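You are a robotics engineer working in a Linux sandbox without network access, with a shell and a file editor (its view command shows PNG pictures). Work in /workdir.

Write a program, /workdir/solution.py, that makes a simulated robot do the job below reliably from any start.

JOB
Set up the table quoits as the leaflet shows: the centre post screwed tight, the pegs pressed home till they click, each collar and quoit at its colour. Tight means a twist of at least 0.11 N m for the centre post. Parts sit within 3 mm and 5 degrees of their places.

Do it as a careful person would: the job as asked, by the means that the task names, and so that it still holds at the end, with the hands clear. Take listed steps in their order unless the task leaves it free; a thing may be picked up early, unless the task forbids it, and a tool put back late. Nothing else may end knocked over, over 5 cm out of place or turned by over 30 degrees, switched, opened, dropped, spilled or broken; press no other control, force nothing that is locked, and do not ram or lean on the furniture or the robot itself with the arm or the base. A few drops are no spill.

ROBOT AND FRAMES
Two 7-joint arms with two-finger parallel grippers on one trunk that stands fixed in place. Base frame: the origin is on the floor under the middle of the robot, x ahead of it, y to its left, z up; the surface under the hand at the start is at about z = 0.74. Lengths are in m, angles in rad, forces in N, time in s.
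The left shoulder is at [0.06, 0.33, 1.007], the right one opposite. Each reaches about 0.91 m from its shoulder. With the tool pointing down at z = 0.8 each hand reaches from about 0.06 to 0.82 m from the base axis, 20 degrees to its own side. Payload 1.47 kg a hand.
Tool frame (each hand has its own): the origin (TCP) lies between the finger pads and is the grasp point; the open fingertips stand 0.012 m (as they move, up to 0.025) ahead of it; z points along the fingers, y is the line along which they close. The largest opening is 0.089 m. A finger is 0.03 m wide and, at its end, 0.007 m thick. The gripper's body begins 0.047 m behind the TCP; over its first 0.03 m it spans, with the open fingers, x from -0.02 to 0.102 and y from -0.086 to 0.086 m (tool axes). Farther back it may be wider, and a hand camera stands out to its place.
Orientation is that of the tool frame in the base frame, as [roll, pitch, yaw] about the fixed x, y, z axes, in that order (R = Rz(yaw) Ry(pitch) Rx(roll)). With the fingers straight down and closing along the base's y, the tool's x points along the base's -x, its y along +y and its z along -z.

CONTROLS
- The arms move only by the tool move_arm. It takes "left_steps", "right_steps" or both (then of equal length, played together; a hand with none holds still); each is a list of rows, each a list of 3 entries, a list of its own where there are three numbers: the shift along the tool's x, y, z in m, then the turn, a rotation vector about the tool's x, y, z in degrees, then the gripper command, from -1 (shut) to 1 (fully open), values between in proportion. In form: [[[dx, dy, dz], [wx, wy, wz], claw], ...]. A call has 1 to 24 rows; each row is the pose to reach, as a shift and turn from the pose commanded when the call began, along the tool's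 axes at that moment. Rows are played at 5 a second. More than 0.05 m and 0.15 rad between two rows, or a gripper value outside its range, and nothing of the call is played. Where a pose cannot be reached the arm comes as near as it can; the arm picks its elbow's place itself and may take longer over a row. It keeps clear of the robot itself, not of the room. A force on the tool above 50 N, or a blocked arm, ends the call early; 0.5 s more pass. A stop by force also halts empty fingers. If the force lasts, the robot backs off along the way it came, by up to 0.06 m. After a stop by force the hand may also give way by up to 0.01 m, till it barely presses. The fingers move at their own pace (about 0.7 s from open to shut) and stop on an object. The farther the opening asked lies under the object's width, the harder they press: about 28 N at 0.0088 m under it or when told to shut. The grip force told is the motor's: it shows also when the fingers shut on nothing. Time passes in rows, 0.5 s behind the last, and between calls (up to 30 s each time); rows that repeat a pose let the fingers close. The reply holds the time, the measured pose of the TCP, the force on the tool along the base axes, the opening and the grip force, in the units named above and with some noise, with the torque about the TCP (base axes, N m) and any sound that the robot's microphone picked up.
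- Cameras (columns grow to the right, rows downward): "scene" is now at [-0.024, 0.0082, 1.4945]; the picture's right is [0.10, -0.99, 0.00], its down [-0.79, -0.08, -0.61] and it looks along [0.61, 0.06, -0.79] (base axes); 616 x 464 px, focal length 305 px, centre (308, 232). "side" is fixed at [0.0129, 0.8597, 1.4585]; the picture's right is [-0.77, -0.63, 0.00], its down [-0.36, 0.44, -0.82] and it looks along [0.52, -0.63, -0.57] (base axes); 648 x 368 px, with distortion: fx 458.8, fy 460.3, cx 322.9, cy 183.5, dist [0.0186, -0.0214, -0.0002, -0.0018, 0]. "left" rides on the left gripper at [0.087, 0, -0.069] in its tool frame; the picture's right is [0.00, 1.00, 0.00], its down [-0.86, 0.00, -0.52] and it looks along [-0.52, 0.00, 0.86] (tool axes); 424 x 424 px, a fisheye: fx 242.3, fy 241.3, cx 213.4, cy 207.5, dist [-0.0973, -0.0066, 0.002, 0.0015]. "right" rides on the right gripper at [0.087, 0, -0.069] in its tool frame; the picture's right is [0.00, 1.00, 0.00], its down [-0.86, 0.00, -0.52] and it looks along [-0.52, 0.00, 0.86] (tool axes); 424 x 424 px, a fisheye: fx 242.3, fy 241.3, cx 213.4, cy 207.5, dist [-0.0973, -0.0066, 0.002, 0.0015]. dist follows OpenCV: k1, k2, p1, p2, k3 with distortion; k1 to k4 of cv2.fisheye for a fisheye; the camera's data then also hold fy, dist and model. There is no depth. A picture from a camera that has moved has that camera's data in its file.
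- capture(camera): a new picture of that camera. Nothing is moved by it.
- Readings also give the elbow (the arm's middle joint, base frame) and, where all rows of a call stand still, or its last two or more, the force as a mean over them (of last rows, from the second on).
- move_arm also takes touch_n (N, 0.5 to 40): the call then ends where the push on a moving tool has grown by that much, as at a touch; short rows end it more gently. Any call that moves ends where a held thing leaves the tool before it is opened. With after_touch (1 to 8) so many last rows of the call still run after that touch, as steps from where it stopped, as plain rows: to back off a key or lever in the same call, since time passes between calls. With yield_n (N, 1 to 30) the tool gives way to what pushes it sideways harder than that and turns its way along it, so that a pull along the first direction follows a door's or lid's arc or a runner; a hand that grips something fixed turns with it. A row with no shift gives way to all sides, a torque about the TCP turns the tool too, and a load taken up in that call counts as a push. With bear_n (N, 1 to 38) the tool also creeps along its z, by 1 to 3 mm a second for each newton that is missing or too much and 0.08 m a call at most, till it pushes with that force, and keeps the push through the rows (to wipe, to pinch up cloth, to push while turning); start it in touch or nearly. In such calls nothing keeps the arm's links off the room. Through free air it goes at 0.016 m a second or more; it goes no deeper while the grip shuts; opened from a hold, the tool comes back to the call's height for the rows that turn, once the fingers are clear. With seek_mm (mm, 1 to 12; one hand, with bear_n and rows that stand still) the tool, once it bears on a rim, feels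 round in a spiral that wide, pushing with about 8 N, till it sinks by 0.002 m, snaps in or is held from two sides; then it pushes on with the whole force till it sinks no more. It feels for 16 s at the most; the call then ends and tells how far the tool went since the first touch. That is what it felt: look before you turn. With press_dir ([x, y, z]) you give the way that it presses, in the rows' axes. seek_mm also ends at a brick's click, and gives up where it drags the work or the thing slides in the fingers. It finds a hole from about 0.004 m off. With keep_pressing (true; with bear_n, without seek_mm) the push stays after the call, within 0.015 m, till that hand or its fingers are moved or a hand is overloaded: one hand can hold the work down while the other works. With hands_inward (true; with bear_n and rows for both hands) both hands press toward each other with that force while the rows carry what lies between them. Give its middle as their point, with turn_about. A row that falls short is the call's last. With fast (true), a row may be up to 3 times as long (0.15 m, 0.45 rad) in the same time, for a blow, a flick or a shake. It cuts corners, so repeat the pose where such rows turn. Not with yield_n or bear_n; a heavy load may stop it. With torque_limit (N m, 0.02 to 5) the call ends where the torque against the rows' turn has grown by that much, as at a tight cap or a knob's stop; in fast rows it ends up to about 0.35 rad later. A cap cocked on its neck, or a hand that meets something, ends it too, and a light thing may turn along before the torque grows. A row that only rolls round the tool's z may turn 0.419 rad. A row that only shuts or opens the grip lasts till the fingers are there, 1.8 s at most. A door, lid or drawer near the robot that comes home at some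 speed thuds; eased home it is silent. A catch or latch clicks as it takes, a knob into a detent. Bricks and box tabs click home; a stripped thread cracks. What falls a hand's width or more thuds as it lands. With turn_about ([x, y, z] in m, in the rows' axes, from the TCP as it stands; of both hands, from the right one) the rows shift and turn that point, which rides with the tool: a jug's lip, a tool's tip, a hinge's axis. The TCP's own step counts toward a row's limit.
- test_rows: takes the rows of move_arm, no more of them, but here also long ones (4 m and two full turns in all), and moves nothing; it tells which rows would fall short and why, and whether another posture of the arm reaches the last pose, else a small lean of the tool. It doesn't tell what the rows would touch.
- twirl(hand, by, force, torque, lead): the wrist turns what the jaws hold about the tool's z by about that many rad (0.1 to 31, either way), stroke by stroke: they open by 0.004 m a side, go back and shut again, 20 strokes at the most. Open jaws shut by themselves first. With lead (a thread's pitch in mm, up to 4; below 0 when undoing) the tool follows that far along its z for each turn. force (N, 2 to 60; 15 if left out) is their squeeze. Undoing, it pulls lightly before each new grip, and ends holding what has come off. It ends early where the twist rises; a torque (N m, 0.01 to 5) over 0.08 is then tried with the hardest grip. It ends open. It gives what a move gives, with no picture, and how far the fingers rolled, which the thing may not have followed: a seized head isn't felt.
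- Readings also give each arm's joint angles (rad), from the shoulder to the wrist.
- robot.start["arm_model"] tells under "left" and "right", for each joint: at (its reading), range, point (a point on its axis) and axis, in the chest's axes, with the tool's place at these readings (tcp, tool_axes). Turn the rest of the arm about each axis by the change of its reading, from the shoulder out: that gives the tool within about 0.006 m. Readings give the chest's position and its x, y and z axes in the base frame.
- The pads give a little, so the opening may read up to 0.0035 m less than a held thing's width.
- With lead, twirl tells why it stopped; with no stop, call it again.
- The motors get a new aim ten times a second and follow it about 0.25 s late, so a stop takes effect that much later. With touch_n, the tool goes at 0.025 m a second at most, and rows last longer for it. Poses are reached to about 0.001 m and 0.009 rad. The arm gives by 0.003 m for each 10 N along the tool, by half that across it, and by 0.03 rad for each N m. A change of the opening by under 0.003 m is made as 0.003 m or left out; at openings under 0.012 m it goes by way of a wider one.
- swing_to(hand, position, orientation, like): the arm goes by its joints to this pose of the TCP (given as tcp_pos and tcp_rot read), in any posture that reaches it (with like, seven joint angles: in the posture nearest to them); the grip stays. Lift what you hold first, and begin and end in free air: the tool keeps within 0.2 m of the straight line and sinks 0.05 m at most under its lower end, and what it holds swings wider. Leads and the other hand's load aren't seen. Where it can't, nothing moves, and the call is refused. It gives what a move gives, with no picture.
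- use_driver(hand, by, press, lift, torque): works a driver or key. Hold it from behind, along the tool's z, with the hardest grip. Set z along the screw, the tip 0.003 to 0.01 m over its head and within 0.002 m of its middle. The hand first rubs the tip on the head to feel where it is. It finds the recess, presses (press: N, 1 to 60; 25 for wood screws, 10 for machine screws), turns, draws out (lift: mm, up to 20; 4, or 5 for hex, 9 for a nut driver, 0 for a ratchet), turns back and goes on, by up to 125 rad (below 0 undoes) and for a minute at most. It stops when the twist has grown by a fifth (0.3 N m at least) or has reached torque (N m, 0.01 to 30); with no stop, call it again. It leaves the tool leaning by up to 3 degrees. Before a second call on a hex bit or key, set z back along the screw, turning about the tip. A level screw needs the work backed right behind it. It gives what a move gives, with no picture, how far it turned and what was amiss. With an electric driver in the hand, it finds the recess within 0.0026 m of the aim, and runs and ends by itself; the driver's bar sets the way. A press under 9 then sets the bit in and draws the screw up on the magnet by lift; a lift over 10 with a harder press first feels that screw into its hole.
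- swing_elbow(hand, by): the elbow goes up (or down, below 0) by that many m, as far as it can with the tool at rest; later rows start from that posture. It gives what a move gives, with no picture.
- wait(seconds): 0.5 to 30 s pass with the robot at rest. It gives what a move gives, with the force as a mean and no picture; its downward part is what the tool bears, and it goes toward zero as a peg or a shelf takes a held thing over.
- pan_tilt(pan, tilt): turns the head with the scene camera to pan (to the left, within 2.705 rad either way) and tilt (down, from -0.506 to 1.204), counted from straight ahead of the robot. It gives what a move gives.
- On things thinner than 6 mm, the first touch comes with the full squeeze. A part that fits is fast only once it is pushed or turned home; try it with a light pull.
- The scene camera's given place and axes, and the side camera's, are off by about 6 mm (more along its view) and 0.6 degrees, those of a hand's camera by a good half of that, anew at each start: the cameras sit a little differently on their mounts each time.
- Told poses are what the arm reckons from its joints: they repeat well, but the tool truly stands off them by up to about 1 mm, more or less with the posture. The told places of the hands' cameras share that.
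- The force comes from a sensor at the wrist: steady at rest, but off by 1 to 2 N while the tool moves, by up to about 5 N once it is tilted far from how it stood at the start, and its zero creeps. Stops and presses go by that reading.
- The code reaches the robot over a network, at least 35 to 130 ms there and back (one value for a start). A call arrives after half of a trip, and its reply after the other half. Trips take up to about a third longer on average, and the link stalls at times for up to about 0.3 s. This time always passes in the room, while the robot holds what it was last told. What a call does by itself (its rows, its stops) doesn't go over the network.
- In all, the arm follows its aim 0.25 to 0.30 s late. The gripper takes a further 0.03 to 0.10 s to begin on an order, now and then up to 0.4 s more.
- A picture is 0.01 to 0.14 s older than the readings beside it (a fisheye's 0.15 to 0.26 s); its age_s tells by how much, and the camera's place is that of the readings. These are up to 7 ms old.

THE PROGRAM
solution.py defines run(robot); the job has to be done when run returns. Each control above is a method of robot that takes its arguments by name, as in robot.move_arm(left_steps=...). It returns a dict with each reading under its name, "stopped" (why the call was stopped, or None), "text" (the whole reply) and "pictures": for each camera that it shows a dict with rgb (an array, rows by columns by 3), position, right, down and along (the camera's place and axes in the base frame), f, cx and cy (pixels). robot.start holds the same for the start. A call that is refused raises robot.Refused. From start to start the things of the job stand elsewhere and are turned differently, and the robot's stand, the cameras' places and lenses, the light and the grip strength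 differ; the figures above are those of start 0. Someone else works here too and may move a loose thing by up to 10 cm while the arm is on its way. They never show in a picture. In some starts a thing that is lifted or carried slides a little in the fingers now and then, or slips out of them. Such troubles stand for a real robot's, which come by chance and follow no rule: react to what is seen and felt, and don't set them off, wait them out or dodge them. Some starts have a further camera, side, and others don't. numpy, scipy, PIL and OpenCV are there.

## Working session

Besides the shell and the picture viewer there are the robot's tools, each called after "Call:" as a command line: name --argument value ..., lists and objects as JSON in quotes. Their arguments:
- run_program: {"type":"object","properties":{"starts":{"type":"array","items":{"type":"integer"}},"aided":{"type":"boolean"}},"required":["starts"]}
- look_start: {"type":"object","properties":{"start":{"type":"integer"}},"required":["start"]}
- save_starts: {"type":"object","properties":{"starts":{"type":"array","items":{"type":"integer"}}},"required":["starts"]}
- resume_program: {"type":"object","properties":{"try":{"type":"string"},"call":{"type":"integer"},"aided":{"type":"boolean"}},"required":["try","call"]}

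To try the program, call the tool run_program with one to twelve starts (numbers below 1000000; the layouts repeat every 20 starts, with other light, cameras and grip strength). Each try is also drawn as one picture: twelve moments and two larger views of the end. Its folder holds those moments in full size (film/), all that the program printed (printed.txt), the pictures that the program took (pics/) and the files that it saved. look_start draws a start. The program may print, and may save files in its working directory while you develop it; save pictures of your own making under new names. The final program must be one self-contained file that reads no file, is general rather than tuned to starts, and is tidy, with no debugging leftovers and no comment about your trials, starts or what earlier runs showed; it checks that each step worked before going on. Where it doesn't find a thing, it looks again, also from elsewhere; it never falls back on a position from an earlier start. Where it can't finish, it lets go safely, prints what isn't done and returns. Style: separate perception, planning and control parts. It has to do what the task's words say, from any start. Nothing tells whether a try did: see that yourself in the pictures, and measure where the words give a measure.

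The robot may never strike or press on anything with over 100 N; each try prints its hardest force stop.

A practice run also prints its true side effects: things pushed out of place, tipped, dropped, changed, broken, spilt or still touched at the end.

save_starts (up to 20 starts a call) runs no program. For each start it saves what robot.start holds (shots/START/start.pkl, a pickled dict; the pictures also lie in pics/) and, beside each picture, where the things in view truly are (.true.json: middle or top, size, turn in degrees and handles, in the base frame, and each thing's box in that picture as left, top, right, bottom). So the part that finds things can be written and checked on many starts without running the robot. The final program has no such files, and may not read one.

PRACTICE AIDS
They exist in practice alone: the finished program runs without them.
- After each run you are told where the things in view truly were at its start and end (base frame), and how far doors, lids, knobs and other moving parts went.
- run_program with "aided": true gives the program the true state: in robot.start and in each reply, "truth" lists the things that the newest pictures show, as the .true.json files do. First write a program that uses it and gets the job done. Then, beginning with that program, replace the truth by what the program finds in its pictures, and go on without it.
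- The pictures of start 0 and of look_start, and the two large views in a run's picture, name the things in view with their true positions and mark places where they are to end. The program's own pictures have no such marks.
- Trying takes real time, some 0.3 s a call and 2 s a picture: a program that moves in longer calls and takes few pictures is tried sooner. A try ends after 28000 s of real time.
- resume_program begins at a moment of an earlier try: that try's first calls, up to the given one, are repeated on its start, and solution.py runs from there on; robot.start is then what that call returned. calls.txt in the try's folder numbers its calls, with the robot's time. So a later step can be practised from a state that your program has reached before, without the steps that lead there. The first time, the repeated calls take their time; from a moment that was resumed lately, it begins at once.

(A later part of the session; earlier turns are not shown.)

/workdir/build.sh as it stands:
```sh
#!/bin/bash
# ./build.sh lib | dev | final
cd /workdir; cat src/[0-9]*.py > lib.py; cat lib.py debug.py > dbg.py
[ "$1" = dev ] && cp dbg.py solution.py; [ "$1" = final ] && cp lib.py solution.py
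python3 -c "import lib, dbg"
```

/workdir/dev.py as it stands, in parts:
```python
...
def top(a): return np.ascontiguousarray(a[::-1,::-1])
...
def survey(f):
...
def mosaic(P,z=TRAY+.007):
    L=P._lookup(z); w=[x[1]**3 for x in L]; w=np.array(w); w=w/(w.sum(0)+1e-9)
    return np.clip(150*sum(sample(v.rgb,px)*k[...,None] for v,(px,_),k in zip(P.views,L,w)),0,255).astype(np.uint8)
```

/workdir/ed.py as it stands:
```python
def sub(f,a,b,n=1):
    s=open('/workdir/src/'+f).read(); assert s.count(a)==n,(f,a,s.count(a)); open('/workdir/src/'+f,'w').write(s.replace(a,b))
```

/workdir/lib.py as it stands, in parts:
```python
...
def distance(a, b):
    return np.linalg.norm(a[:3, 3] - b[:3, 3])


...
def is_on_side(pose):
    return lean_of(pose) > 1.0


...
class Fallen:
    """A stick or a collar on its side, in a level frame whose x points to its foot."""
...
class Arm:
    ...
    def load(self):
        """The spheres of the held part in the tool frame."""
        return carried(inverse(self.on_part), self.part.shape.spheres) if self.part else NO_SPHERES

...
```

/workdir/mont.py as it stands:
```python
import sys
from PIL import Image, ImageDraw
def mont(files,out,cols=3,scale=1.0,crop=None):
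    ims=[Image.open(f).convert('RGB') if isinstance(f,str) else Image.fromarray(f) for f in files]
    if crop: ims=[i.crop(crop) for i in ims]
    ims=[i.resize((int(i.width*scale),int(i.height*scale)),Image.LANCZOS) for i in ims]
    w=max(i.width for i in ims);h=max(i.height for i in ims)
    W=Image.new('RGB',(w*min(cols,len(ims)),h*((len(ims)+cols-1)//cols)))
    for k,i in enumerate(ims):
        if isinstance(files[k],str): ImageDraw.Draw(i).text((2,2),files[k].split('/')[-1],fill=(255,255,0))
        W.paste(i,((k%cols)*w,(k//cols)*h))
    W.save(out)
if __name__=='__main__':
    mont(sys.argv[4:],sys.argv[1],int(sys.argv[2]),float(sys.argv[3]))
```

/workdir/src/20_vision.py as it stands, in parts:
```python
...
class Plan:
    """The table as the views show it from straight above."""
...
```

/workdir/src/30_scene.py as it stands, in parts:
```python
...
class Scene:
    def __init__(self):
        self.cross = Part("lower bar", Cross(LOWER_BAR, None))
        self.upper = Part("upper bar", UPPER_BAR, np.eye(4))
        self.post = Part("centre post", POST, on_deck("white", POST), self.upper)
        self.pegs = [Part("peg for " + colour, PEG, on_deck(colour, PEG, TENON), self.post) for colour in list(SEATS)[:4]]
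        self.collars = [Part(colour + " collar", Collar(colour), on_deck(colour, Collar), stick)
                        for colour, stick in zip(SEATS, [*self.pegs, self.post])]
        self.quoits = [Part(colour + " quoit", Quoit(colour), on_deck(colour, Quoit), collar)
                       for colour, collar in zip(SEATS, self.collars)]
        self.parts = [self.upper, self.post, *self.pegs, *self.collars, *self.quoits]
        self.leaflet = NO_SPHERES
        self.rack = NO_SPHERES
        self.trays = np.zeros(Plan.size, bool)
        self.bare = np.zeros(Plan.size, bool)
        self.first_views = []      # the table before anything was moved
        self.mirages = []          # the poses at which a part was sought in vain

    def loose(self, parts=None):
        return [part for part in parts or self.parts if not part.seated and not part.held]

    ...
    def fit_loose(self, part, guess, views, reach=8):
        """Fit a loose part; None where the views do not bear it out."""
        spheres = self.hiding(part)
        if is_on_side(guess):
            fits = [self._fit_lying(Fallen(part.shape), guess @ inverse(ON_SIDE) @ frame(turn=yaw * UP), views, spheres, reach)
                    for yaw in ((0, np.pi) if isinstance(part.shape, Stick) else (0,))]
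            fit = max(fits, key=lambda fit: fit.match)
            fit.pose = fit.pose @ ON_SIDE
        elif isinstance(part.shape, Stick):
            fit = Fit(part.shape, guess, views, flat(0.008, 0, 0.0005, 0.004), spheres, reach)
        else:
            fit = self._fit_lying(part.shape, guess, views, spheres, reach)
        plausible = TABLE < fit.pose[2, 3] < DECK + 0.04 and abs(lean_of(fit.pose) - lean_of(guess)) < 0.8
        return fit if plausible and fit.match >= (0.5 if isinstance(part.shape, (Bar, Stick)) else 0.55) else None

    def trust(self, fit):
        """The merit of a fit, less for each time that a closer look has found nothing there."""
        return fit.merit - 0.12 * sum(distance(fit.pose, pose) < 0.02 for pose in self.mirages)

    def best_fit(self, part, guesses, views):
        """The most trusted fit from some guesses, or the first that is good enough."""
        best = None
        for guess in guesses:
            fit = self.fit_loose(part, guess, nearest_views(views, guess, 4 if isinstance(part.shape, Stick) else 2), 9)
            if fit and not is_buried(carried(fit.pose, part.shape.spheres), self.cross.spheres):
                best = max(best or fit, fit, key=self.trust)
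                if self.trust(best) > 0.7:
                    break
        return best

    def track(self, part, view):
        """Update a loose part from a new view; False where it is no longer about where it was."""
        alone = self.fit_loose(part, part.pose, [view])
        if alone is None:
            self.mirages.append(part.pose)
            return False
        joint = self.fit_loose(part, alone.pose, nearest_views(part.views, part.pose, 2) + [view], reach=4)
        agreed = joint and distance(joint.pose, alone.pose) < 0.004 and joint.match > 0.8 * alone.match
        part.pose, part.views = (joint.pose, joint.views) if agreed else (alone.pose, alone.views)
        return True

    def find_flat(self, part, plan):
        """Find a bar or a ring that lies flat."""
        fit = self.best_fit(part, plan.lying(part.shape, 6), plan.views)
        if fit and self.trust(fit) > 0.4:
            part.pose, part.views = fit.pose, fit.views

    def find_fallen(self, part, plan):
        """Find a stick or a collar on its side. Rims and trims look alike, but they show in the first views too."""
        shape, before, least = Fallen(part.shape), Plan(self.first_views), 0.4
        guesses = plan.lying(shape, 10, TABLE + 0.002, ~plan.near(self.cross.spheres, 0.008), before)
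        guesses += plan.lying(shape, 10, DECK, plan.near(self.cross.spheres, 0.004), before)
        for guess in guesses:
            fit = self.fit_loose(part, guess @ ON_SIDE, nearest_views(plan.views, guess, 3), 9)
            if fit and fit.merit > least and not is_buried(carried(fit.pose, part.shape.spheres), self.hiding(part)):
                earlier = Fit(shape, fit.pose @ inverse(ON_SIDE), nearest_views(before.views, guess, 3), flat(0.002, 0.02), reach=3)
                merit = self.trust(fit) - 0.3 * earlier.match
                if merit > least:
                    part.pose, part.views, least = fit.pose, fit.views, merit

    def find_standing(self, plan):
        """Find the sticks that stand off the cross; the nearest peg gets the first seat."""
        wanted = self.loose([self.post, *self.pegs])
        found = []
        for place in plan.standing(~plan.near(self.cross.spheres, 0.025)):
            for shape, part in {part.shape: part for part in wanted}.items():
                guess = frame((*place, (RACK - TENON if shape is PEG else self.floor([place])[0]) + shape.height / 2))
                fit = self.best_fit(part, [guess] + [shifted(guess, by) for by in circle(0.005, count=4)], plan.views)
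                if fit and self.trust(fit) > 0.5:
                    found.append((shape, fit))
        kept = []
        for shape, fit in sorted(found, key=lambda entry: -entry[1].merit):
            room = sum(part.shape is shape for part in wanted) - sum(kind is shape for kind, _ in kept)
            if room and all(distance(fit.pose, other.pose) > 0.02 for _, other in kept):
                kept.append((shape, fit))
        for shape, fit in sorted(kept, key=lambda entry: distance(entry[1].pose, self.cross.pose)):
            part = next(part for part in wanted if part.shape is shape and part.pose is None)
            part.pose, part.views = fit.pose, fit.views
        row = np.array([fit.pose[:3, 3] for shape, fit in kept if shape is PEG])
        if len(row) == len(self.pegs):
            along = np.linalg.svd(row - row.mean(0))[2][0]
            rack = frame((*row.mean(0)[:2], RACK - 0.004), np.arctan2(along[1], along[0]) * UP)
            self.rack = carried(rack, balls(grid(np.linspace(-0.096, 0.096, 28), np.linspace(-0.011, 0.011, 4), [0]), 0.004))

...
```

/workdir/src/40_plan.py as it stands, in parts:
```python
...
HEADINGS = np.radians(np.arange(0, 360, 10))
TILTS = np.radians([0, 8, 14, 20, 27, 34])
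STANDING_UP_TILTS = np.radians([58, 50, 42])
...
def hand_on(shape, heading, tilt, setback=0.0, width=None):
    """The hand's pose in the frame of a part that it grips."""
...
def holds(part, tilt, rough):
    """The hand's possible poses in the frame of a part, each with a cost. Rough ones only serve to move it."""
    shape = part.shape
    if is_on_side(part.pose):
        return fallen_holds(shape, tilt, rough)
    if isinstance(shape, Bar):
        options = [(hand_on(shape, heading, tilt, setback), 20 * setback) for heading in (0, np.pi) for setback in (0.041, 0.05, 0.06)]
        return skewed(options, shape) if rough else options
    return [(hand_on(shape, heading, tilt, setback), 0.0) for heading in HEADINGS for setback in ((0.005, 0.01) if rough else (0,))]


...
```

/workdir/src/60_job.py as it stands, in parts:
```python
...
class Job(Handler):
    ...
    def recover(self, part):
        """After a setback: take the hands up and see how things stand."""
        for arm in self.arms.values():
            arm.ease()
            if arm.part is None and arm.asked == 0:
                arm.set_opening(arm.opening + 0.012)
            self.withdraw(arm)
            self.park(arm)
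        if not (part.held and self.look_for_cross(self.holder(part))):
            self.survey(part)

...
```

View /tmp/m.png

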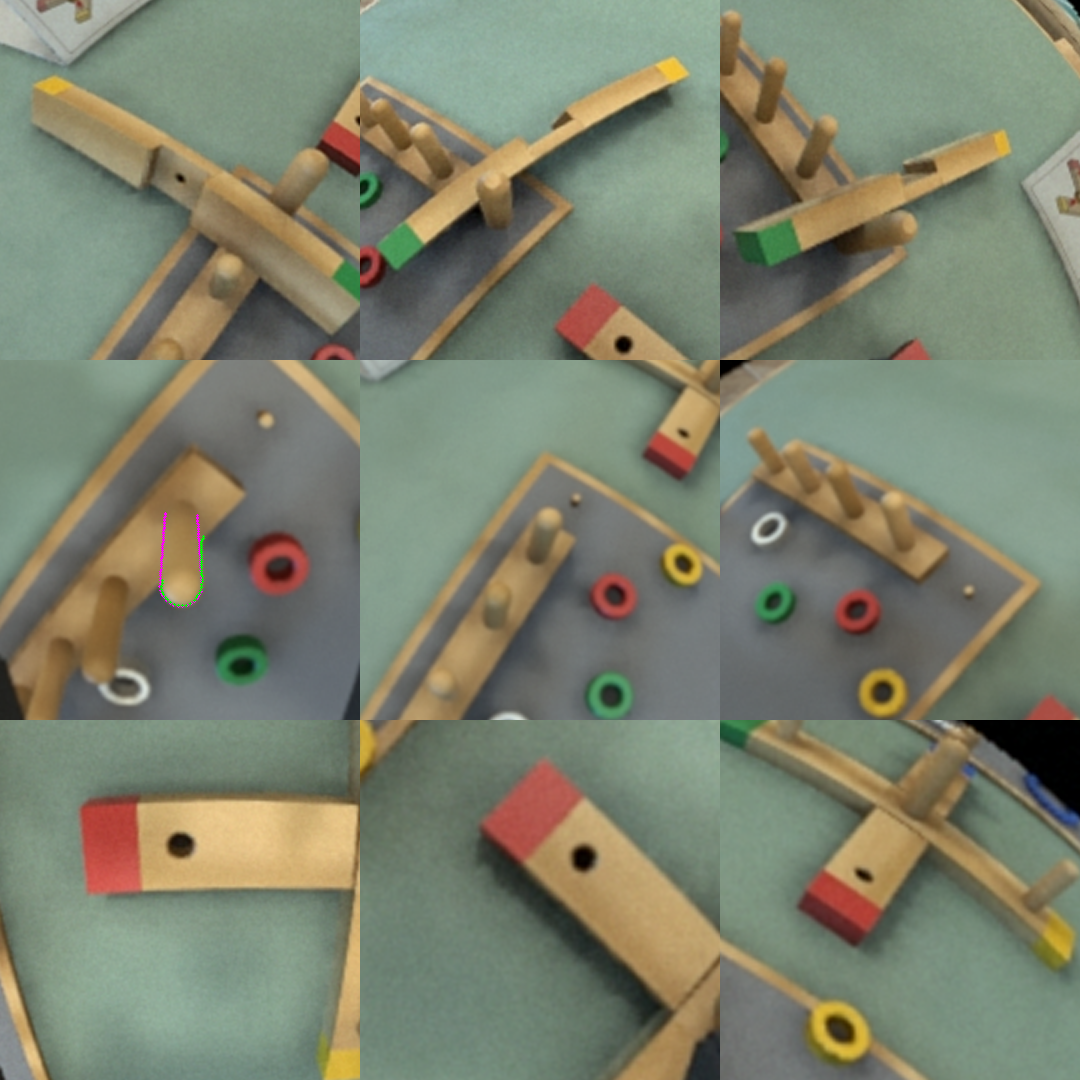

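```bash
cd /workdir; cat > /tmp/o.py <<'EOF'
import sys; sys.path.insert(0,'/workdir')
from dev import *
S,vs,T,first=survey('024_58_0409'); P=Plan(vs); im=top(mosaic(P)); Image.fromarray(cv2.resize(im,None,fx=2,fy=2,interpolation=cv2.INTER_CUBIC)).save('/tmp/m.png')
EOF
python3 /tmp/o.py; ls runs/024_start58 runs/024_start58/film; tail -5 runs/024_start58/printed.txt | cut -c1-200
```

```text
runs/024_start58:
calls.txt
film
film.png
log.pkl
pics
printed.txt
solution.py
trace.txt

runs/024_start58/film:
00_0s.png
01_38s.png
02_69s.png
03_117s.png
04_166s.png
05_222s.png
06_313s.png
07_391s.png
08_546s.png
09_754s.png
10_869s.png
11_1014s.png
Setback while trying to put in the peg for red: no hand can take the peg for red.
Setback while trying to put in the peg for red: no hand can take the peg for red.
Stopped: 5 attempts to put in the peg for red have failed.
Not done: put in the peg for red; press home the peg for red; put on the blue collar; put on the green collar; put on the yellow collar; put on the red collar; put on the white collar; put on the blue
calls 430 t 1014.2 cpu 187
```

View /tmp/m.png

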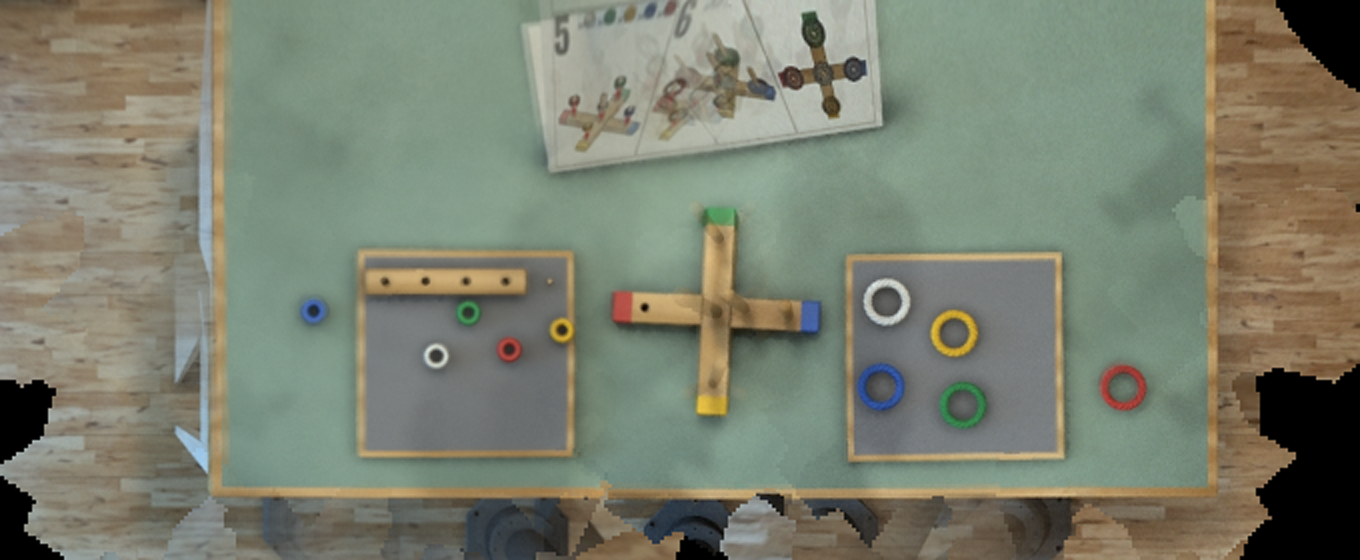

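```bash
cd /workdir; python3 - <<'EOF'
import pickle,glob,re,numpy as np
for f in sorted(glob.glob('/workdir/runs/02*/trace.txt')):
    for l in open(f):
        if 'left the fingers' in l:
            i=int(l.split()[0]); log=pickle.load(open(f.replace('trace.txt','log.pkl'),'rb'))[1]
            n,k,r=log[i-1]; h='left' if 'left_steps' in k else 'right'
            j=max(j for j in range(i) if log[j][0]=='move_arm' and len(log[j][1].get(h+'_steps',[]))==1 and log[j][1][h+'_steps'][0][2]==-1)
            g=log[j][2]; print(f[14:25],l.split('SETBACK')[1].strip(),'| %.1fs, %d calls after grip; moved'%(r['t']-g['t'],i-1-j),np.round(np.subtract(r[h+'_tcp_pos'],g[h+'_tcp_pos']),3),r['stopped'])
EOF
grep -n -B14 -A3 "fingers shut to" runs/024_start56/trace.txt | sed 's/  */ /g' | cut -c1-170;  grep -A8 "fingers shut to" runs/024_start56/trace.txt | tail -1; grep "found white quoit" runs/024_start56/trace.txt | tail -2
```

```text
020_start35 the peg for yellow left the fingers | 3.0s, 3 calls after grip; moved [-0.    -0.001  0.106] stopped in row 6 (left hand): the held thing left the tool; the commanded pose is now the measured one
021_start37 the upper bar left the fingers | 3.3s, 3 calls after grip; moved [ 0.002 -0.009  0.11 ] stopped in row 6 (left hand): the held thing left the tool; the commanded pose is now the measured one
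022_start46 the peg for yellow left the fingers | 3.4s, 3 calls after grip; moved [-0.     0.     0.118] stopped in row 8 (left hand): the held thing left the tool; the commanded pose is now the measured one
024_start56 the upper bar left the fingers | 1.3s, 1 calls after grip; moved [-0.001 -0.     0.02 ] stopped in row 4 (left hand): the held thing left the tool; the commanded pose is now the measured one
024_start56 the red collar left the fingers | 4.4s, 3 calls after grip; moved [-0.016 -0.122  0.11 ] stopped in row 12 (left hand): the held thing left the tool; the commanded pose is now the measured one
024_start57 the green quoit left the fingers | 4.6s, 3 calls after grip; moved [0.071 0.096 0.11 ] stopped in row 11 (left hand): the held thing left the tool; the commanded pose is now the measured one
641-695 t1292 seated white quoit False 3 [ 0.7 2.8 -0. ] l0.0 m0.95/294 | err [ 0.2 1.4 -0.5] y-149.0 T0
642-695 t1292 transfer white quoit None dt 0.6
643-695 t1292 RELAY white quoit
644-695 t1292 transfer white quoit ('right', array([ 0.44 , -0.001, 0.767, 1.92 , 0.558, 0.203]), 0.071, np.float64(0.6)) dt 2.3
645-695 t1292 transfer white quoit ('left', array([ 0.608, 0.073, 0.787, -1.582, -0.593, 0.007]), 0.071, np.float64(0.66)) dt 1.2
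646-695 t1292 FETCH white quoit
647-695 t1292 transfer white quoit ('left', array([ 0.608, 0.073, 0.787, -1.582, -0.593, 0.007]), 0.071, np.float64(0.66)) dt 1.2
648-697 t1308 . swing right [-0.565, -0.389, -0.019, 2.327, -0.003, 1.208, -0.585] 
649-699 t1312 track white quoit True [0.6082 0.062 0.7655] y-0.6 l0.0 m0.98/305 3 | err [ 0.2 2. -0.5] y-149.0 T0
650-699 t1312 transfer white quoit ('left', array([ 0.608, 0.073, 0.787, -1.581, -0.593, 0.006]), 0.071, np.float64(0.57)) dt 0.6
651-700 t1314 . l [0.6083, 0.0721, 0.8819] F [0.1, -0.7, 0.6] Tz -0.03 w 0.0707 
652-702 t1316 track white quoit True [0.608 0.0621 0.7655] y-0.6 l0.0 m0.98/299 3 | err [ 0. 2.1 -0.5] y-149.0 T0
653-704 t1320 . l {'touch_n': 4} [0.6084, 0.0729, 0.787] F [-0.1, -0.6, 0.7] Tz 0.01 w 0.0707 
654-705 t1322 . l [0.613, 0.0756, 0.7968] F [-0.5, 4.0, 16.9] Tz -0.05 w 0.0272 
655:705 t1322 SETBACK the fingers shut to 0.0272 m on the white quoit
656-706 t1323 . l [0.6114, 0.0748, 0.797] F [-1.1, 1.9, 4.8] Tz -0.06 w 0.0179 
657-707 t1324 . l [0.6106, 0.0737, 0.7972] F [-0.3, 0.0, -1.2] Tz 0.01 w 0.0179 
658-708 t1325 . l [0.6104, 0.0735, 0.7984] F [-0.1, -0.9, 0.7] Tz -0.02 w 0.0296 
725 t1361   seated white collar True 3 [-0.3 -0.9 -0. ] l0.0 m0.63/116 | err [0.1 1.  0.5] y8.0 T0
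614 t1142   found white quoit [ 0.6131 -0.1976  0.7535] y-0.0 l0.0 | err [1.1 1.4 0.5] y-58.0 T0
725 t1361   found white quoit [0.6109 0.0448 0.7655] y0.0 l0.0 | err [ 0.9  0.8 -0.5] y-157.0 T0
```

```bash
cd /workdir; python3 - <<'EOF'
import sys; sys.path.insert(0,'/workdir')
from ed import sub
sub('30_scene.py','''        return fit if plausible and fit.match >= (0.5 if isinstance(part.shape, (Bar, Stick)) else 0.55) else None
''','''        # Against its rack a peg shows little more than its top, which will do if it is just where expected.
        confirmed = isinstance(part.shape, Stick) and not is_on_side(guess) and distance(fit.pose, guess) < 0.004
        return fit if plausible and fit.match >= (0.25 if confirmed else 0.5) else None
''')
sub('30_scene.py','''        """The merit of a fit, less for each time that a closer look has found nothing there."""
''','''        """The merit of a fit, less for each time that a part could not be fetched from there."""
''')
sub('30_scene.py','''        if alone is None:
            self.mirages.append(part.pose)
            return False
''','''        if alone is None:
            return False
''')
sub('30_scene.py',"# the poses at which a part was sought in vain","# the poses from which a part could not be fetched")
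sub('30_scene.py',"if fit and self.trust(fit) > 0.4:","if fit and fit.merit > 0.45:")
sub('30_scene.py',"if fit and self.trust(fit) > 0.5:","if fit and (fit.merit > 0.6 or self.trust(fit) > 0.5):")
sub('30_scene.py',"key=lambda entry: -entry[1].merit):","key=lambda entry: -self.trust(entry[1])):")
sub('30_scene.py','''        shape, before, least = Fallen(part.shape), Plan(self.first_views), 0.4
''','''        shape, before, found = Fallen(part.shape), Plan(self.first_views), []
''')
sub('30_scene.py','''            if fit and fit.merit > least and not is_buried''','''            if fit and not is_buried''')
sub('30_scene.py','''                merit = self.trust(fit) - 0.3 * earlier.match
                if merit > least:
                    part.pose, part.views, least = fit.pose, fit.views, merit
''','''                fit.merit -= 0.3 * earlier.match
                found += [fit] * (fit.merit > 0.42)
        if found:
            fit = max(found, key=self.trust)
            part.pose, part.views = fit.pose, fit.views
'''.replace("found += [fit] * (fit.merit > 0.42)","if fit.merit > 0.42:\n                    found.append(fit)"))
sub('60_job.py','''        """After a setback: take the hands up and see how things stand."""
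''','''        """After a setback: take the hands up and see how things stand."""
        if part in self.scene.loose() and part.pose is not None:
            self.scene.mirages.append(part.pose)
''')
sub('40_plan.py','''    return [(hand_on(shape, heading, tilt, setback), 0.0) for heading in HEADINGS for setback in ((0.005, 0.01) if rough else (0,))]
''','''    setbacks = (0.005, 0.009) if rough and tilt == 0 else (0.0,)
    return [(hand_on(shape, heading, tilt, setback), 0.0) for heading in HEADINGS for setback in setbacks]
''')
sub('40_plan.py','TILTS = np.radians([0, 8, 14, 20, 27, 34])','TILTS = np.radians([0, 8, 14, 20, 27, 34, 42])')
EOF
./build.sh dev; grep -hE "seated \w+ quoit" runs/024_*/trace.txt | sed 's/  */ /g' | cut -d' ' -f4- | cut -c1-100 | awk '{print}' | grep -E " 1 \[|False"; grep -hE "ADOPTED" runs/024_*/trace.txt | sed 's/  */ /g' | cut -c1-120;  grep -h "track peg.* l0" runs/02*/trace.txt | grep -oE "m[01]\.[0-9]+/[0-9]+" | sort | head -20 | tr '\n' ' '
```

```text
blue quoit True 1 [ 0.7 -0.3 -0. ] l0.0 m0.72/102 | err [ 0.6 -2. -0.5] y-169.0 T0
green quoit True 1 [ 0. -0.3 -0. ] l0.0 m0.86/102 | err [ 0.6 -1.3 0.5] y59.0 T0
yellow quoit True 1 [0.7 0. 0. ] l0.0 m0.71/101 | err [ 1.1 -1.2 0.5] y-152.0 T0
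red quoit True 1 [-0. -0.3 0. ] l0.0 m0.81/103 | err [ 0.6 -1.6 -0.5] y169.0 T0
white quoit True 1 [-0.3 -0.1 -0. ] l0.0 m0.98/98 | err [ 0. -0.7 -0.5] y49.0 T0
blue quoit True 1 [ 1. 0.5 -0. ] l0.0 m0.74/102 | err [ 0.5 1.1 -0.5] y66.0 T0
green quoit True 1 [ 0.1 0.2 -0. ] l0.0 m0.80/102 | err [0.7 1.5 0.5] y-21.0 T0
yellow quoit True 1 [-0.2 0.5 0. ] l0.0 m0.65/104 | err [0. 1. 0.5] y-61.0 T0
red quoit True 1 [-0.1 1.2 -0. ] l0.0 m0.75/103 | err [-0.2 0.2 -0.5] y147.0 T0
white quoit True 1 [0.7 1.9 0. ] l0.0 m0.98/103 | err [-0.2 1.7 -0.5] y-149.0 T0
white quoit False 3 [ 0.7 2.8 -0. ] l0.0 m0.95/294 | err [ 0.2 1.4 -0.5] y-149.0 T0
white quoit True 1 [0.2 0.4 0. ] l0.0 m0.98/103 | err [-0.4 0.6 -0.5] y-159.0 T0
blue quoit True 1 [-1.3 0.5 0. ] l0.0 m0.76/102 | err [ 0.1 -0.1 -0.5] y-180.0 T0
green quoit True 1 [-0.2 -0.7 -0. ] l0.0 m0.82/102 | err [-1.8 0. 0.5] y14.0 T0
yellow quoit True 1 [-0. 0.6 0. ] l0.0 m0.63/104 | err [-0.4 -0.1 0.5] y-53.0 T0
red quoit True 1 [-0.1 0.6 -0. ] l0.0 m0.77/108 | err [-0.7 -0.1 -0.5] y92.0 T0
white quoit True 1 [-1.1 -0.1 0. ] l0.0 m0.97/103 | err [ 0.1 0.5 -0.5] y132.0 T0
m0.44/93 m0.46/93 m0.47/141 m0.47/93 m0.47/93 m0.58/279 m0.59/184 m0.59/300 m0.60/277 m0.65/277 m0.66/278 m0.67/277 m0.68/271 m0.69/277 m0.69/300 m0.71/276 m0.72/276 m0.72/277 m0.72/278 m0.72/284 
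```

```bash
cd /workdir && ls && cat debug.py && cat build.sh && wc -l src/*
```

```text
base.py
build.sh
cache
cal0.py
cal_left0.npy
cal_right0.npy
cams0.pkl
col.py
dbg.py
debug.py
dev.py
ed.py
ev.py
geo.py
lib.py
mk.py
mks.py
mks2.py
mont.py
old
pics
probe_drop.py
probe_t.py
replay.py
runs
shots
solution.py
src
start0
surv
t1.py
tab.py
tr.sh
v.py


# ---- dev wrapper (not in the final file) ----
import pickle as _pickle, time as _time, traceback as _tb
np.set_printoptions(precision=4, suppress=True, linewidth=220)
_LOG = []; _TR = []; _STATE = {}
def _ps(T): return 'None' if T is None else '%s y%.1f l%.1f' % (T[:3, 3], np.degrees(yaw_of(T)), np.degrees(lean_of(T)))
def tr(*a):
    _TR.append('%d t%.0f ' % (len(_LOG), _STATE.get('t', 0)) + ' '.join(str(x) for x in a))
    if _STATE.get('echo'): print(_TR[-1])
def _true(name, pose):
    T = _STATE.get('truth') or []
    key = {'lower bar': 'lower cross', 'upper bar': 'upper cross'}.get(name, 'peg' if name.startswith('peg') else name)
    c = [t for t in T if key in t['name']]
    if not c or pose is None: return ''
    t = min(c, key=lambda t: np.linalg.norm(np.array(t['centre']) - pose[:3, 3]))
    e = (pose[:3, 3] - t['centre']) * 1000 + (0, 0, 7 * (name == 'lower bar'))
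    if np.linalg.norm(e) > 30: return '| -'
    return '| err %s y%s T%s' % (np.round(e, 1), t['yaw'], t['tilt'])
def _slide(r):
    T = r['truth']['things'] if isinstance(r['truth'], dict) else r['truth']
    for h, arm in _STATE['job'].arms.items():
        if arm.part is None: _STATE.pop('in' + h, None); continue
        P = frame(r[h + '_tcp_pos']); P[:3, :3] = Rotation.from_euler('xyz', r[h + '_tcp_rot']).as_matrix()
        key = {'upper bar': 'upper cross'}.get(arm.part.name, 'peg' if arm.part.shape is PEG else arm.part.name)
        c = [t for t in T if key in t['name'] and np.linalg.norm(np.array(t['centre']) - (P @ inverse(arm.on_part))[:3, 3]) < 0.025]
        if not c: continue
        t = min(c, key=lambda t: np.linalg.norm(np.array(t['centre']) - P[:3, 3]))
        e = (apply(inverse(P), t['centre']) - inverse(arm.on_part)[:3, 3]) * 1000
        now = np.r_[e, t['tilt'] - np.degrees(lean_of(P @ inverse(arm.on_part)))]
        if 'in' + h not in _STATE or abs(now - _STATE['in' + h]).max() > 1.6:
            tr('  INHAND' if 'in' + h not in _STATE else '  SLIDE', arm.part.name, np.round(now, 1), 'F', r[h + '_force']); _STATE['in' + h] = now
class _Rec:
    def __init__(s, robot): s._r = robot; s.start = robot.start; s.Refused = robot.Refused
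    def __getattr__(s, name):
        def f(**k):
            try: r = getattr(s._r, name)(**k)
            except s.Refused as e:
                _LOG.append((name, k, str(e))); raise
            q = dict(r); q['pictures'] = {c: {a: b for a, b in p.items() if a != 'rgb'} for c, p in r.get('pictures', {}).items()}
            _LOG.append((name, k, q))
            if 't' in r: _STATE['t'] = r['t']
            if name == 'capture' and 'truth' in r:
                new = r['truth']['things'] if isinstance(r['truth'], dict) else r['truth']
                _STATE['truth'] = new + [t for t in _STATE.get('truth', []) if not any(u['name'] == t['name'] and (t['name'] != 'peg' or np.linalg.norm(np.subtract(u['centre'], t['centre'])) < 0.01) for u in new)][:24]
            ex = [l[:110] for l in r['text'].split('\n') if not l.startswith(('t:', 'left_', 'right_', 'chest', 'head', 'left joints', 'right joints', 'taken'))]
            if name == 'move_arm' and 'truth' in r and 'job' in _STATE: _slide(r)
            if name == 'swing_to': tr('     . swing', k['hand'], r[k['hand'] + '_joint angles'], ex or '')
            if name == 'wait': tr('     . wait', r['left_force'], r['left_torque'], r['right_force'], ex or '')
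            if name == 'move_arm':
                h = 'left' if 'left_steps' in k else 'right'
                opts = {a: b for a, b in k.items() if not a.endswith('steps') and a != 'press_dir'}
                F = np.array(r[h + '_force'])
                if ex or opts or np.linalg.norm(F) > 2.5 or len(k[h + '_steps']) in (1, 3):
                    tr('     .', h[0], opts or '', r[h + '_tcp_pos'], 'F', r[h + '_force'], 'Tz', r[h + '_torque'][2], 'w', r[h + '_gripper_width'], ex or '')
            return r
        return f
def _wrap(owner, name, after=None, before=None):
    f = getattr(owner, name) if owner else globals()[name]
    def g(*a, **k):
        if before: before(*a, **k)
        t = _time.process_time(); r = f(*a, **k)
        _STATE['dt'] = _time.process_time() - t
        if after: after(r, *a, **k)
        return r
    setattr(owner, name, g) if owner else globals().__setitem__(name, g)
_Fit0 = Fit.__init__
def _fit(self, *a, **k):
    _Fit0(self, *a, **k); _STATE['fit'] = self; _STATE['fits'] = _STATE.get('fits', [])[-1:] + [self]
Fit.__init__ = _fit
def _m(): f = _STATE['fit']; return 'm%.2f/%d' % (f.match, f.expected)
_wrap(Scene, 'track_cross', lambda r, s, *a, **k: tr('  cross', r, _ps(s.cross.pose), _m(), _true('lower bar', s.cross.pose)))
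_wrap(Scene, 'track', lambda r, s, p, v: tr('  track', p.name, r, _ps(p.pose), _m(), len(p.views), _true(p.name, p.pose)))
_wrap(Scene, 'find_parts', lambda r, s, plan: [tr('  found', p.name, _ps(p.pose), _true(p.name, p.pose)) for p in s.loose()] + [tr('  dt %.1f' % _STATE['dt'])])
_wrap(Scene, 'read_surroundings', lambda r, s, plan: tr('  leaflet', s.leaflet[:, :3].min(0, initial=9), s.leaflet[:, :3].max(0, initial=-9), 'trays %.3f' % (s.trays.sum() * Plan.cell ** 2)))
_wrap(Scene, 'check_seat', lambda r, s, p, v, *a: (_STATE['was'] or p.seated) and tr('  seated', p.name, p.seated, len(v), np.round((_STATE['fit'].pose - s.target(p))[:3, 3] * 1000, 1), 'l%.1f' % np.degrees(lean_of(_STATE['fit'].pose)), _m(), _true(p.name, _STATE['fit'].pose)), lambda s, p, *a: _STATE.update(was=p.seated))
_wrap(None, 'calibrate', lambda r, v, *a: tr('  calib', len(v), np.round(r[0][:3, 3] * 1000, 1), np.round(Rotation.from_matrix(r[0][:3, :3]).as_rotvec() * 1000, 1), _ps(r[1]), '%.2f' % r[2], _true('lower bar', r[1])))
_wrap(None, 'transfer', lambda g, s, p, *a, **k: tr('  transfer', p.name, g and (g.hand, np.round(coordinates(p.pose @ g.on_part, 0), 3), round(g.opening, 3), round(g.cost, 2)), 'dt %.1f' % _STATE['dt']))
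def _d(arm, f):
    d = inverse(arm.pose) @ f.pose @ arm.on_part
    c = (inverse(arm.pose) @ f.pose)[:3, 3] - inverse(arm.on_part)[:3, 3]
    return '%s r%.1f m%.2f/%d' % (np.round(c * 1000, 1), np.degrees(Rotation.from_matrix(d[:3, :3]).as_rotvec()[1]), f.match, f.expected)
def _held(r, s, arm, v):
    a, b = _STATE['fits'][-2:]
    tr('  held' if arm.on_part is _STATE['on'] else '  ADOPTED', arm.part.name, '%.2f' % a.match, '|', np.round((b.pose - _STATE['hp'])[:3, 3] * 1000, 1), 'l%.1f m%.2f/%d' % (np.degrees(lean_of(b.pose)), b.match, b.expected), 'true', np.round(_STATE.get('in' + arm.hand, []), 1), 'at', np.round(arm.coordinates, 2))
_wrap(Handler, 'check_grip', _held, lambda s, arm, v: _STATE.update(on=arm.on_part, hp=arm.held_pose))
for _n in ('fetch', 'put_down', 'survey', 'relay', 'screw_post', 'press', 'tighten', 'press_home', 'inspect', 'look_for_cross'):
    _wrap(Job, _n, None, (lambda n: lambda s, *a, **k: tr(n.upper(), *[x.name for x in a if isinstance(x, Part)]))(_n))
_S0 = Setback.__init__
def _sb(self, *a): _S0(self, *a); tr('SETBACK', *a)
Setback.__init__ = _sb
_J0 = Job.__init__
def _j(self, r): _J0(self, r); _STATE['job'] = self
Job.__init__ = _j
ATTEMPTS = 5
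DROPS = 0.3
_go0 = Handler._go
def _go_drop(self, arm, pose):
    if DROPS and arm.part is not None and not hasattr(arm.part, 'dropped') and distance(arm.pose, pose) > 0.12:
        arm.part.dropped = True
        rng = np.random.default_rng(int(abs(arm.pose[0, 3]) * 1e4))
        if rng.random() > DROPS: return _go0(self, arm, pose)
        way = route(arm.hand, arm.coordinates, pose, arm.opening, self.scene.spheres(arm.part), arm.load)
        arm.follow(way[:2])
        count = int(max(np.linalg.norm((way[2] - way[1])[:3]) / 0.025, np.linalg.norm((way[2] - way[1])[3:]) / 0.125)) + 1
        n = int(rng.integers(0, min(count, 18)))
        poses = [from_coordinates(way[1] + (way[2] - way[1]) * (i + 1) / count) for i in range(min(n + 4, count))]
        rows = arm._rows(poses)
        steps = [[[float(v) for v in a], [float(v) for v in np.degrees(b)], -1.0 if i < n else float((arm.opening + 0.006) * 2 / FULL_OPENING - 1)] for i, (a, b) in enumerate(rows)]
        self.link.call('move_arm', **{arm.hand + '_steps': steps}); arm.aim = arm.pose
        lost = arm.part; arm.forget_part(); lost.pose = None; arm.set_opening(0.0)
        tr('DROPPED', lost.name, poses[min(n + 1, len(poses) - 1)][:3, 3])
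        raise Setback('test drop of the ' + lost.name)
    _go0(self, arm, pose)
Handler._go = _go_drop
_run = run
def run(robot):
    try: _run(_Rec(robot))
    except Exception: print(_tb.format_exc()[-500:])
    finally:
        print('calls', len(_LOG), 't', _STATE.get('t'), 'cpu %.0f' % _time.process_time())
        open('trace.txt', 'w').write('\n'.join(_TR) + '\n')
        _pickle.dump(({k: v for k, v in robot.start.items() if k != 'pictures'}, _LOG), open('log.pkl', 'wb'))
#!/bin/bash
# ./build.sh lib | dev | final
cd /workdir; cat src/[0-9]*.py > lib.py; cat lib.py debug.py > dbg.py
[ "$1" = dev ] && cp dbg.py solution.py; [ "$1" = final ] && cp lib.py solution.py
python3 -c "import lib, dbg"
  142 src/00_head.py
  178 src/10_shapes.py
  338 src/20_vision.py
  279 src/30_scene.py
  321 src/40_plan.py
  214 src/50_control.py
  237 src/55_skills.py
  260 src/60_job.py
 1969 total
```

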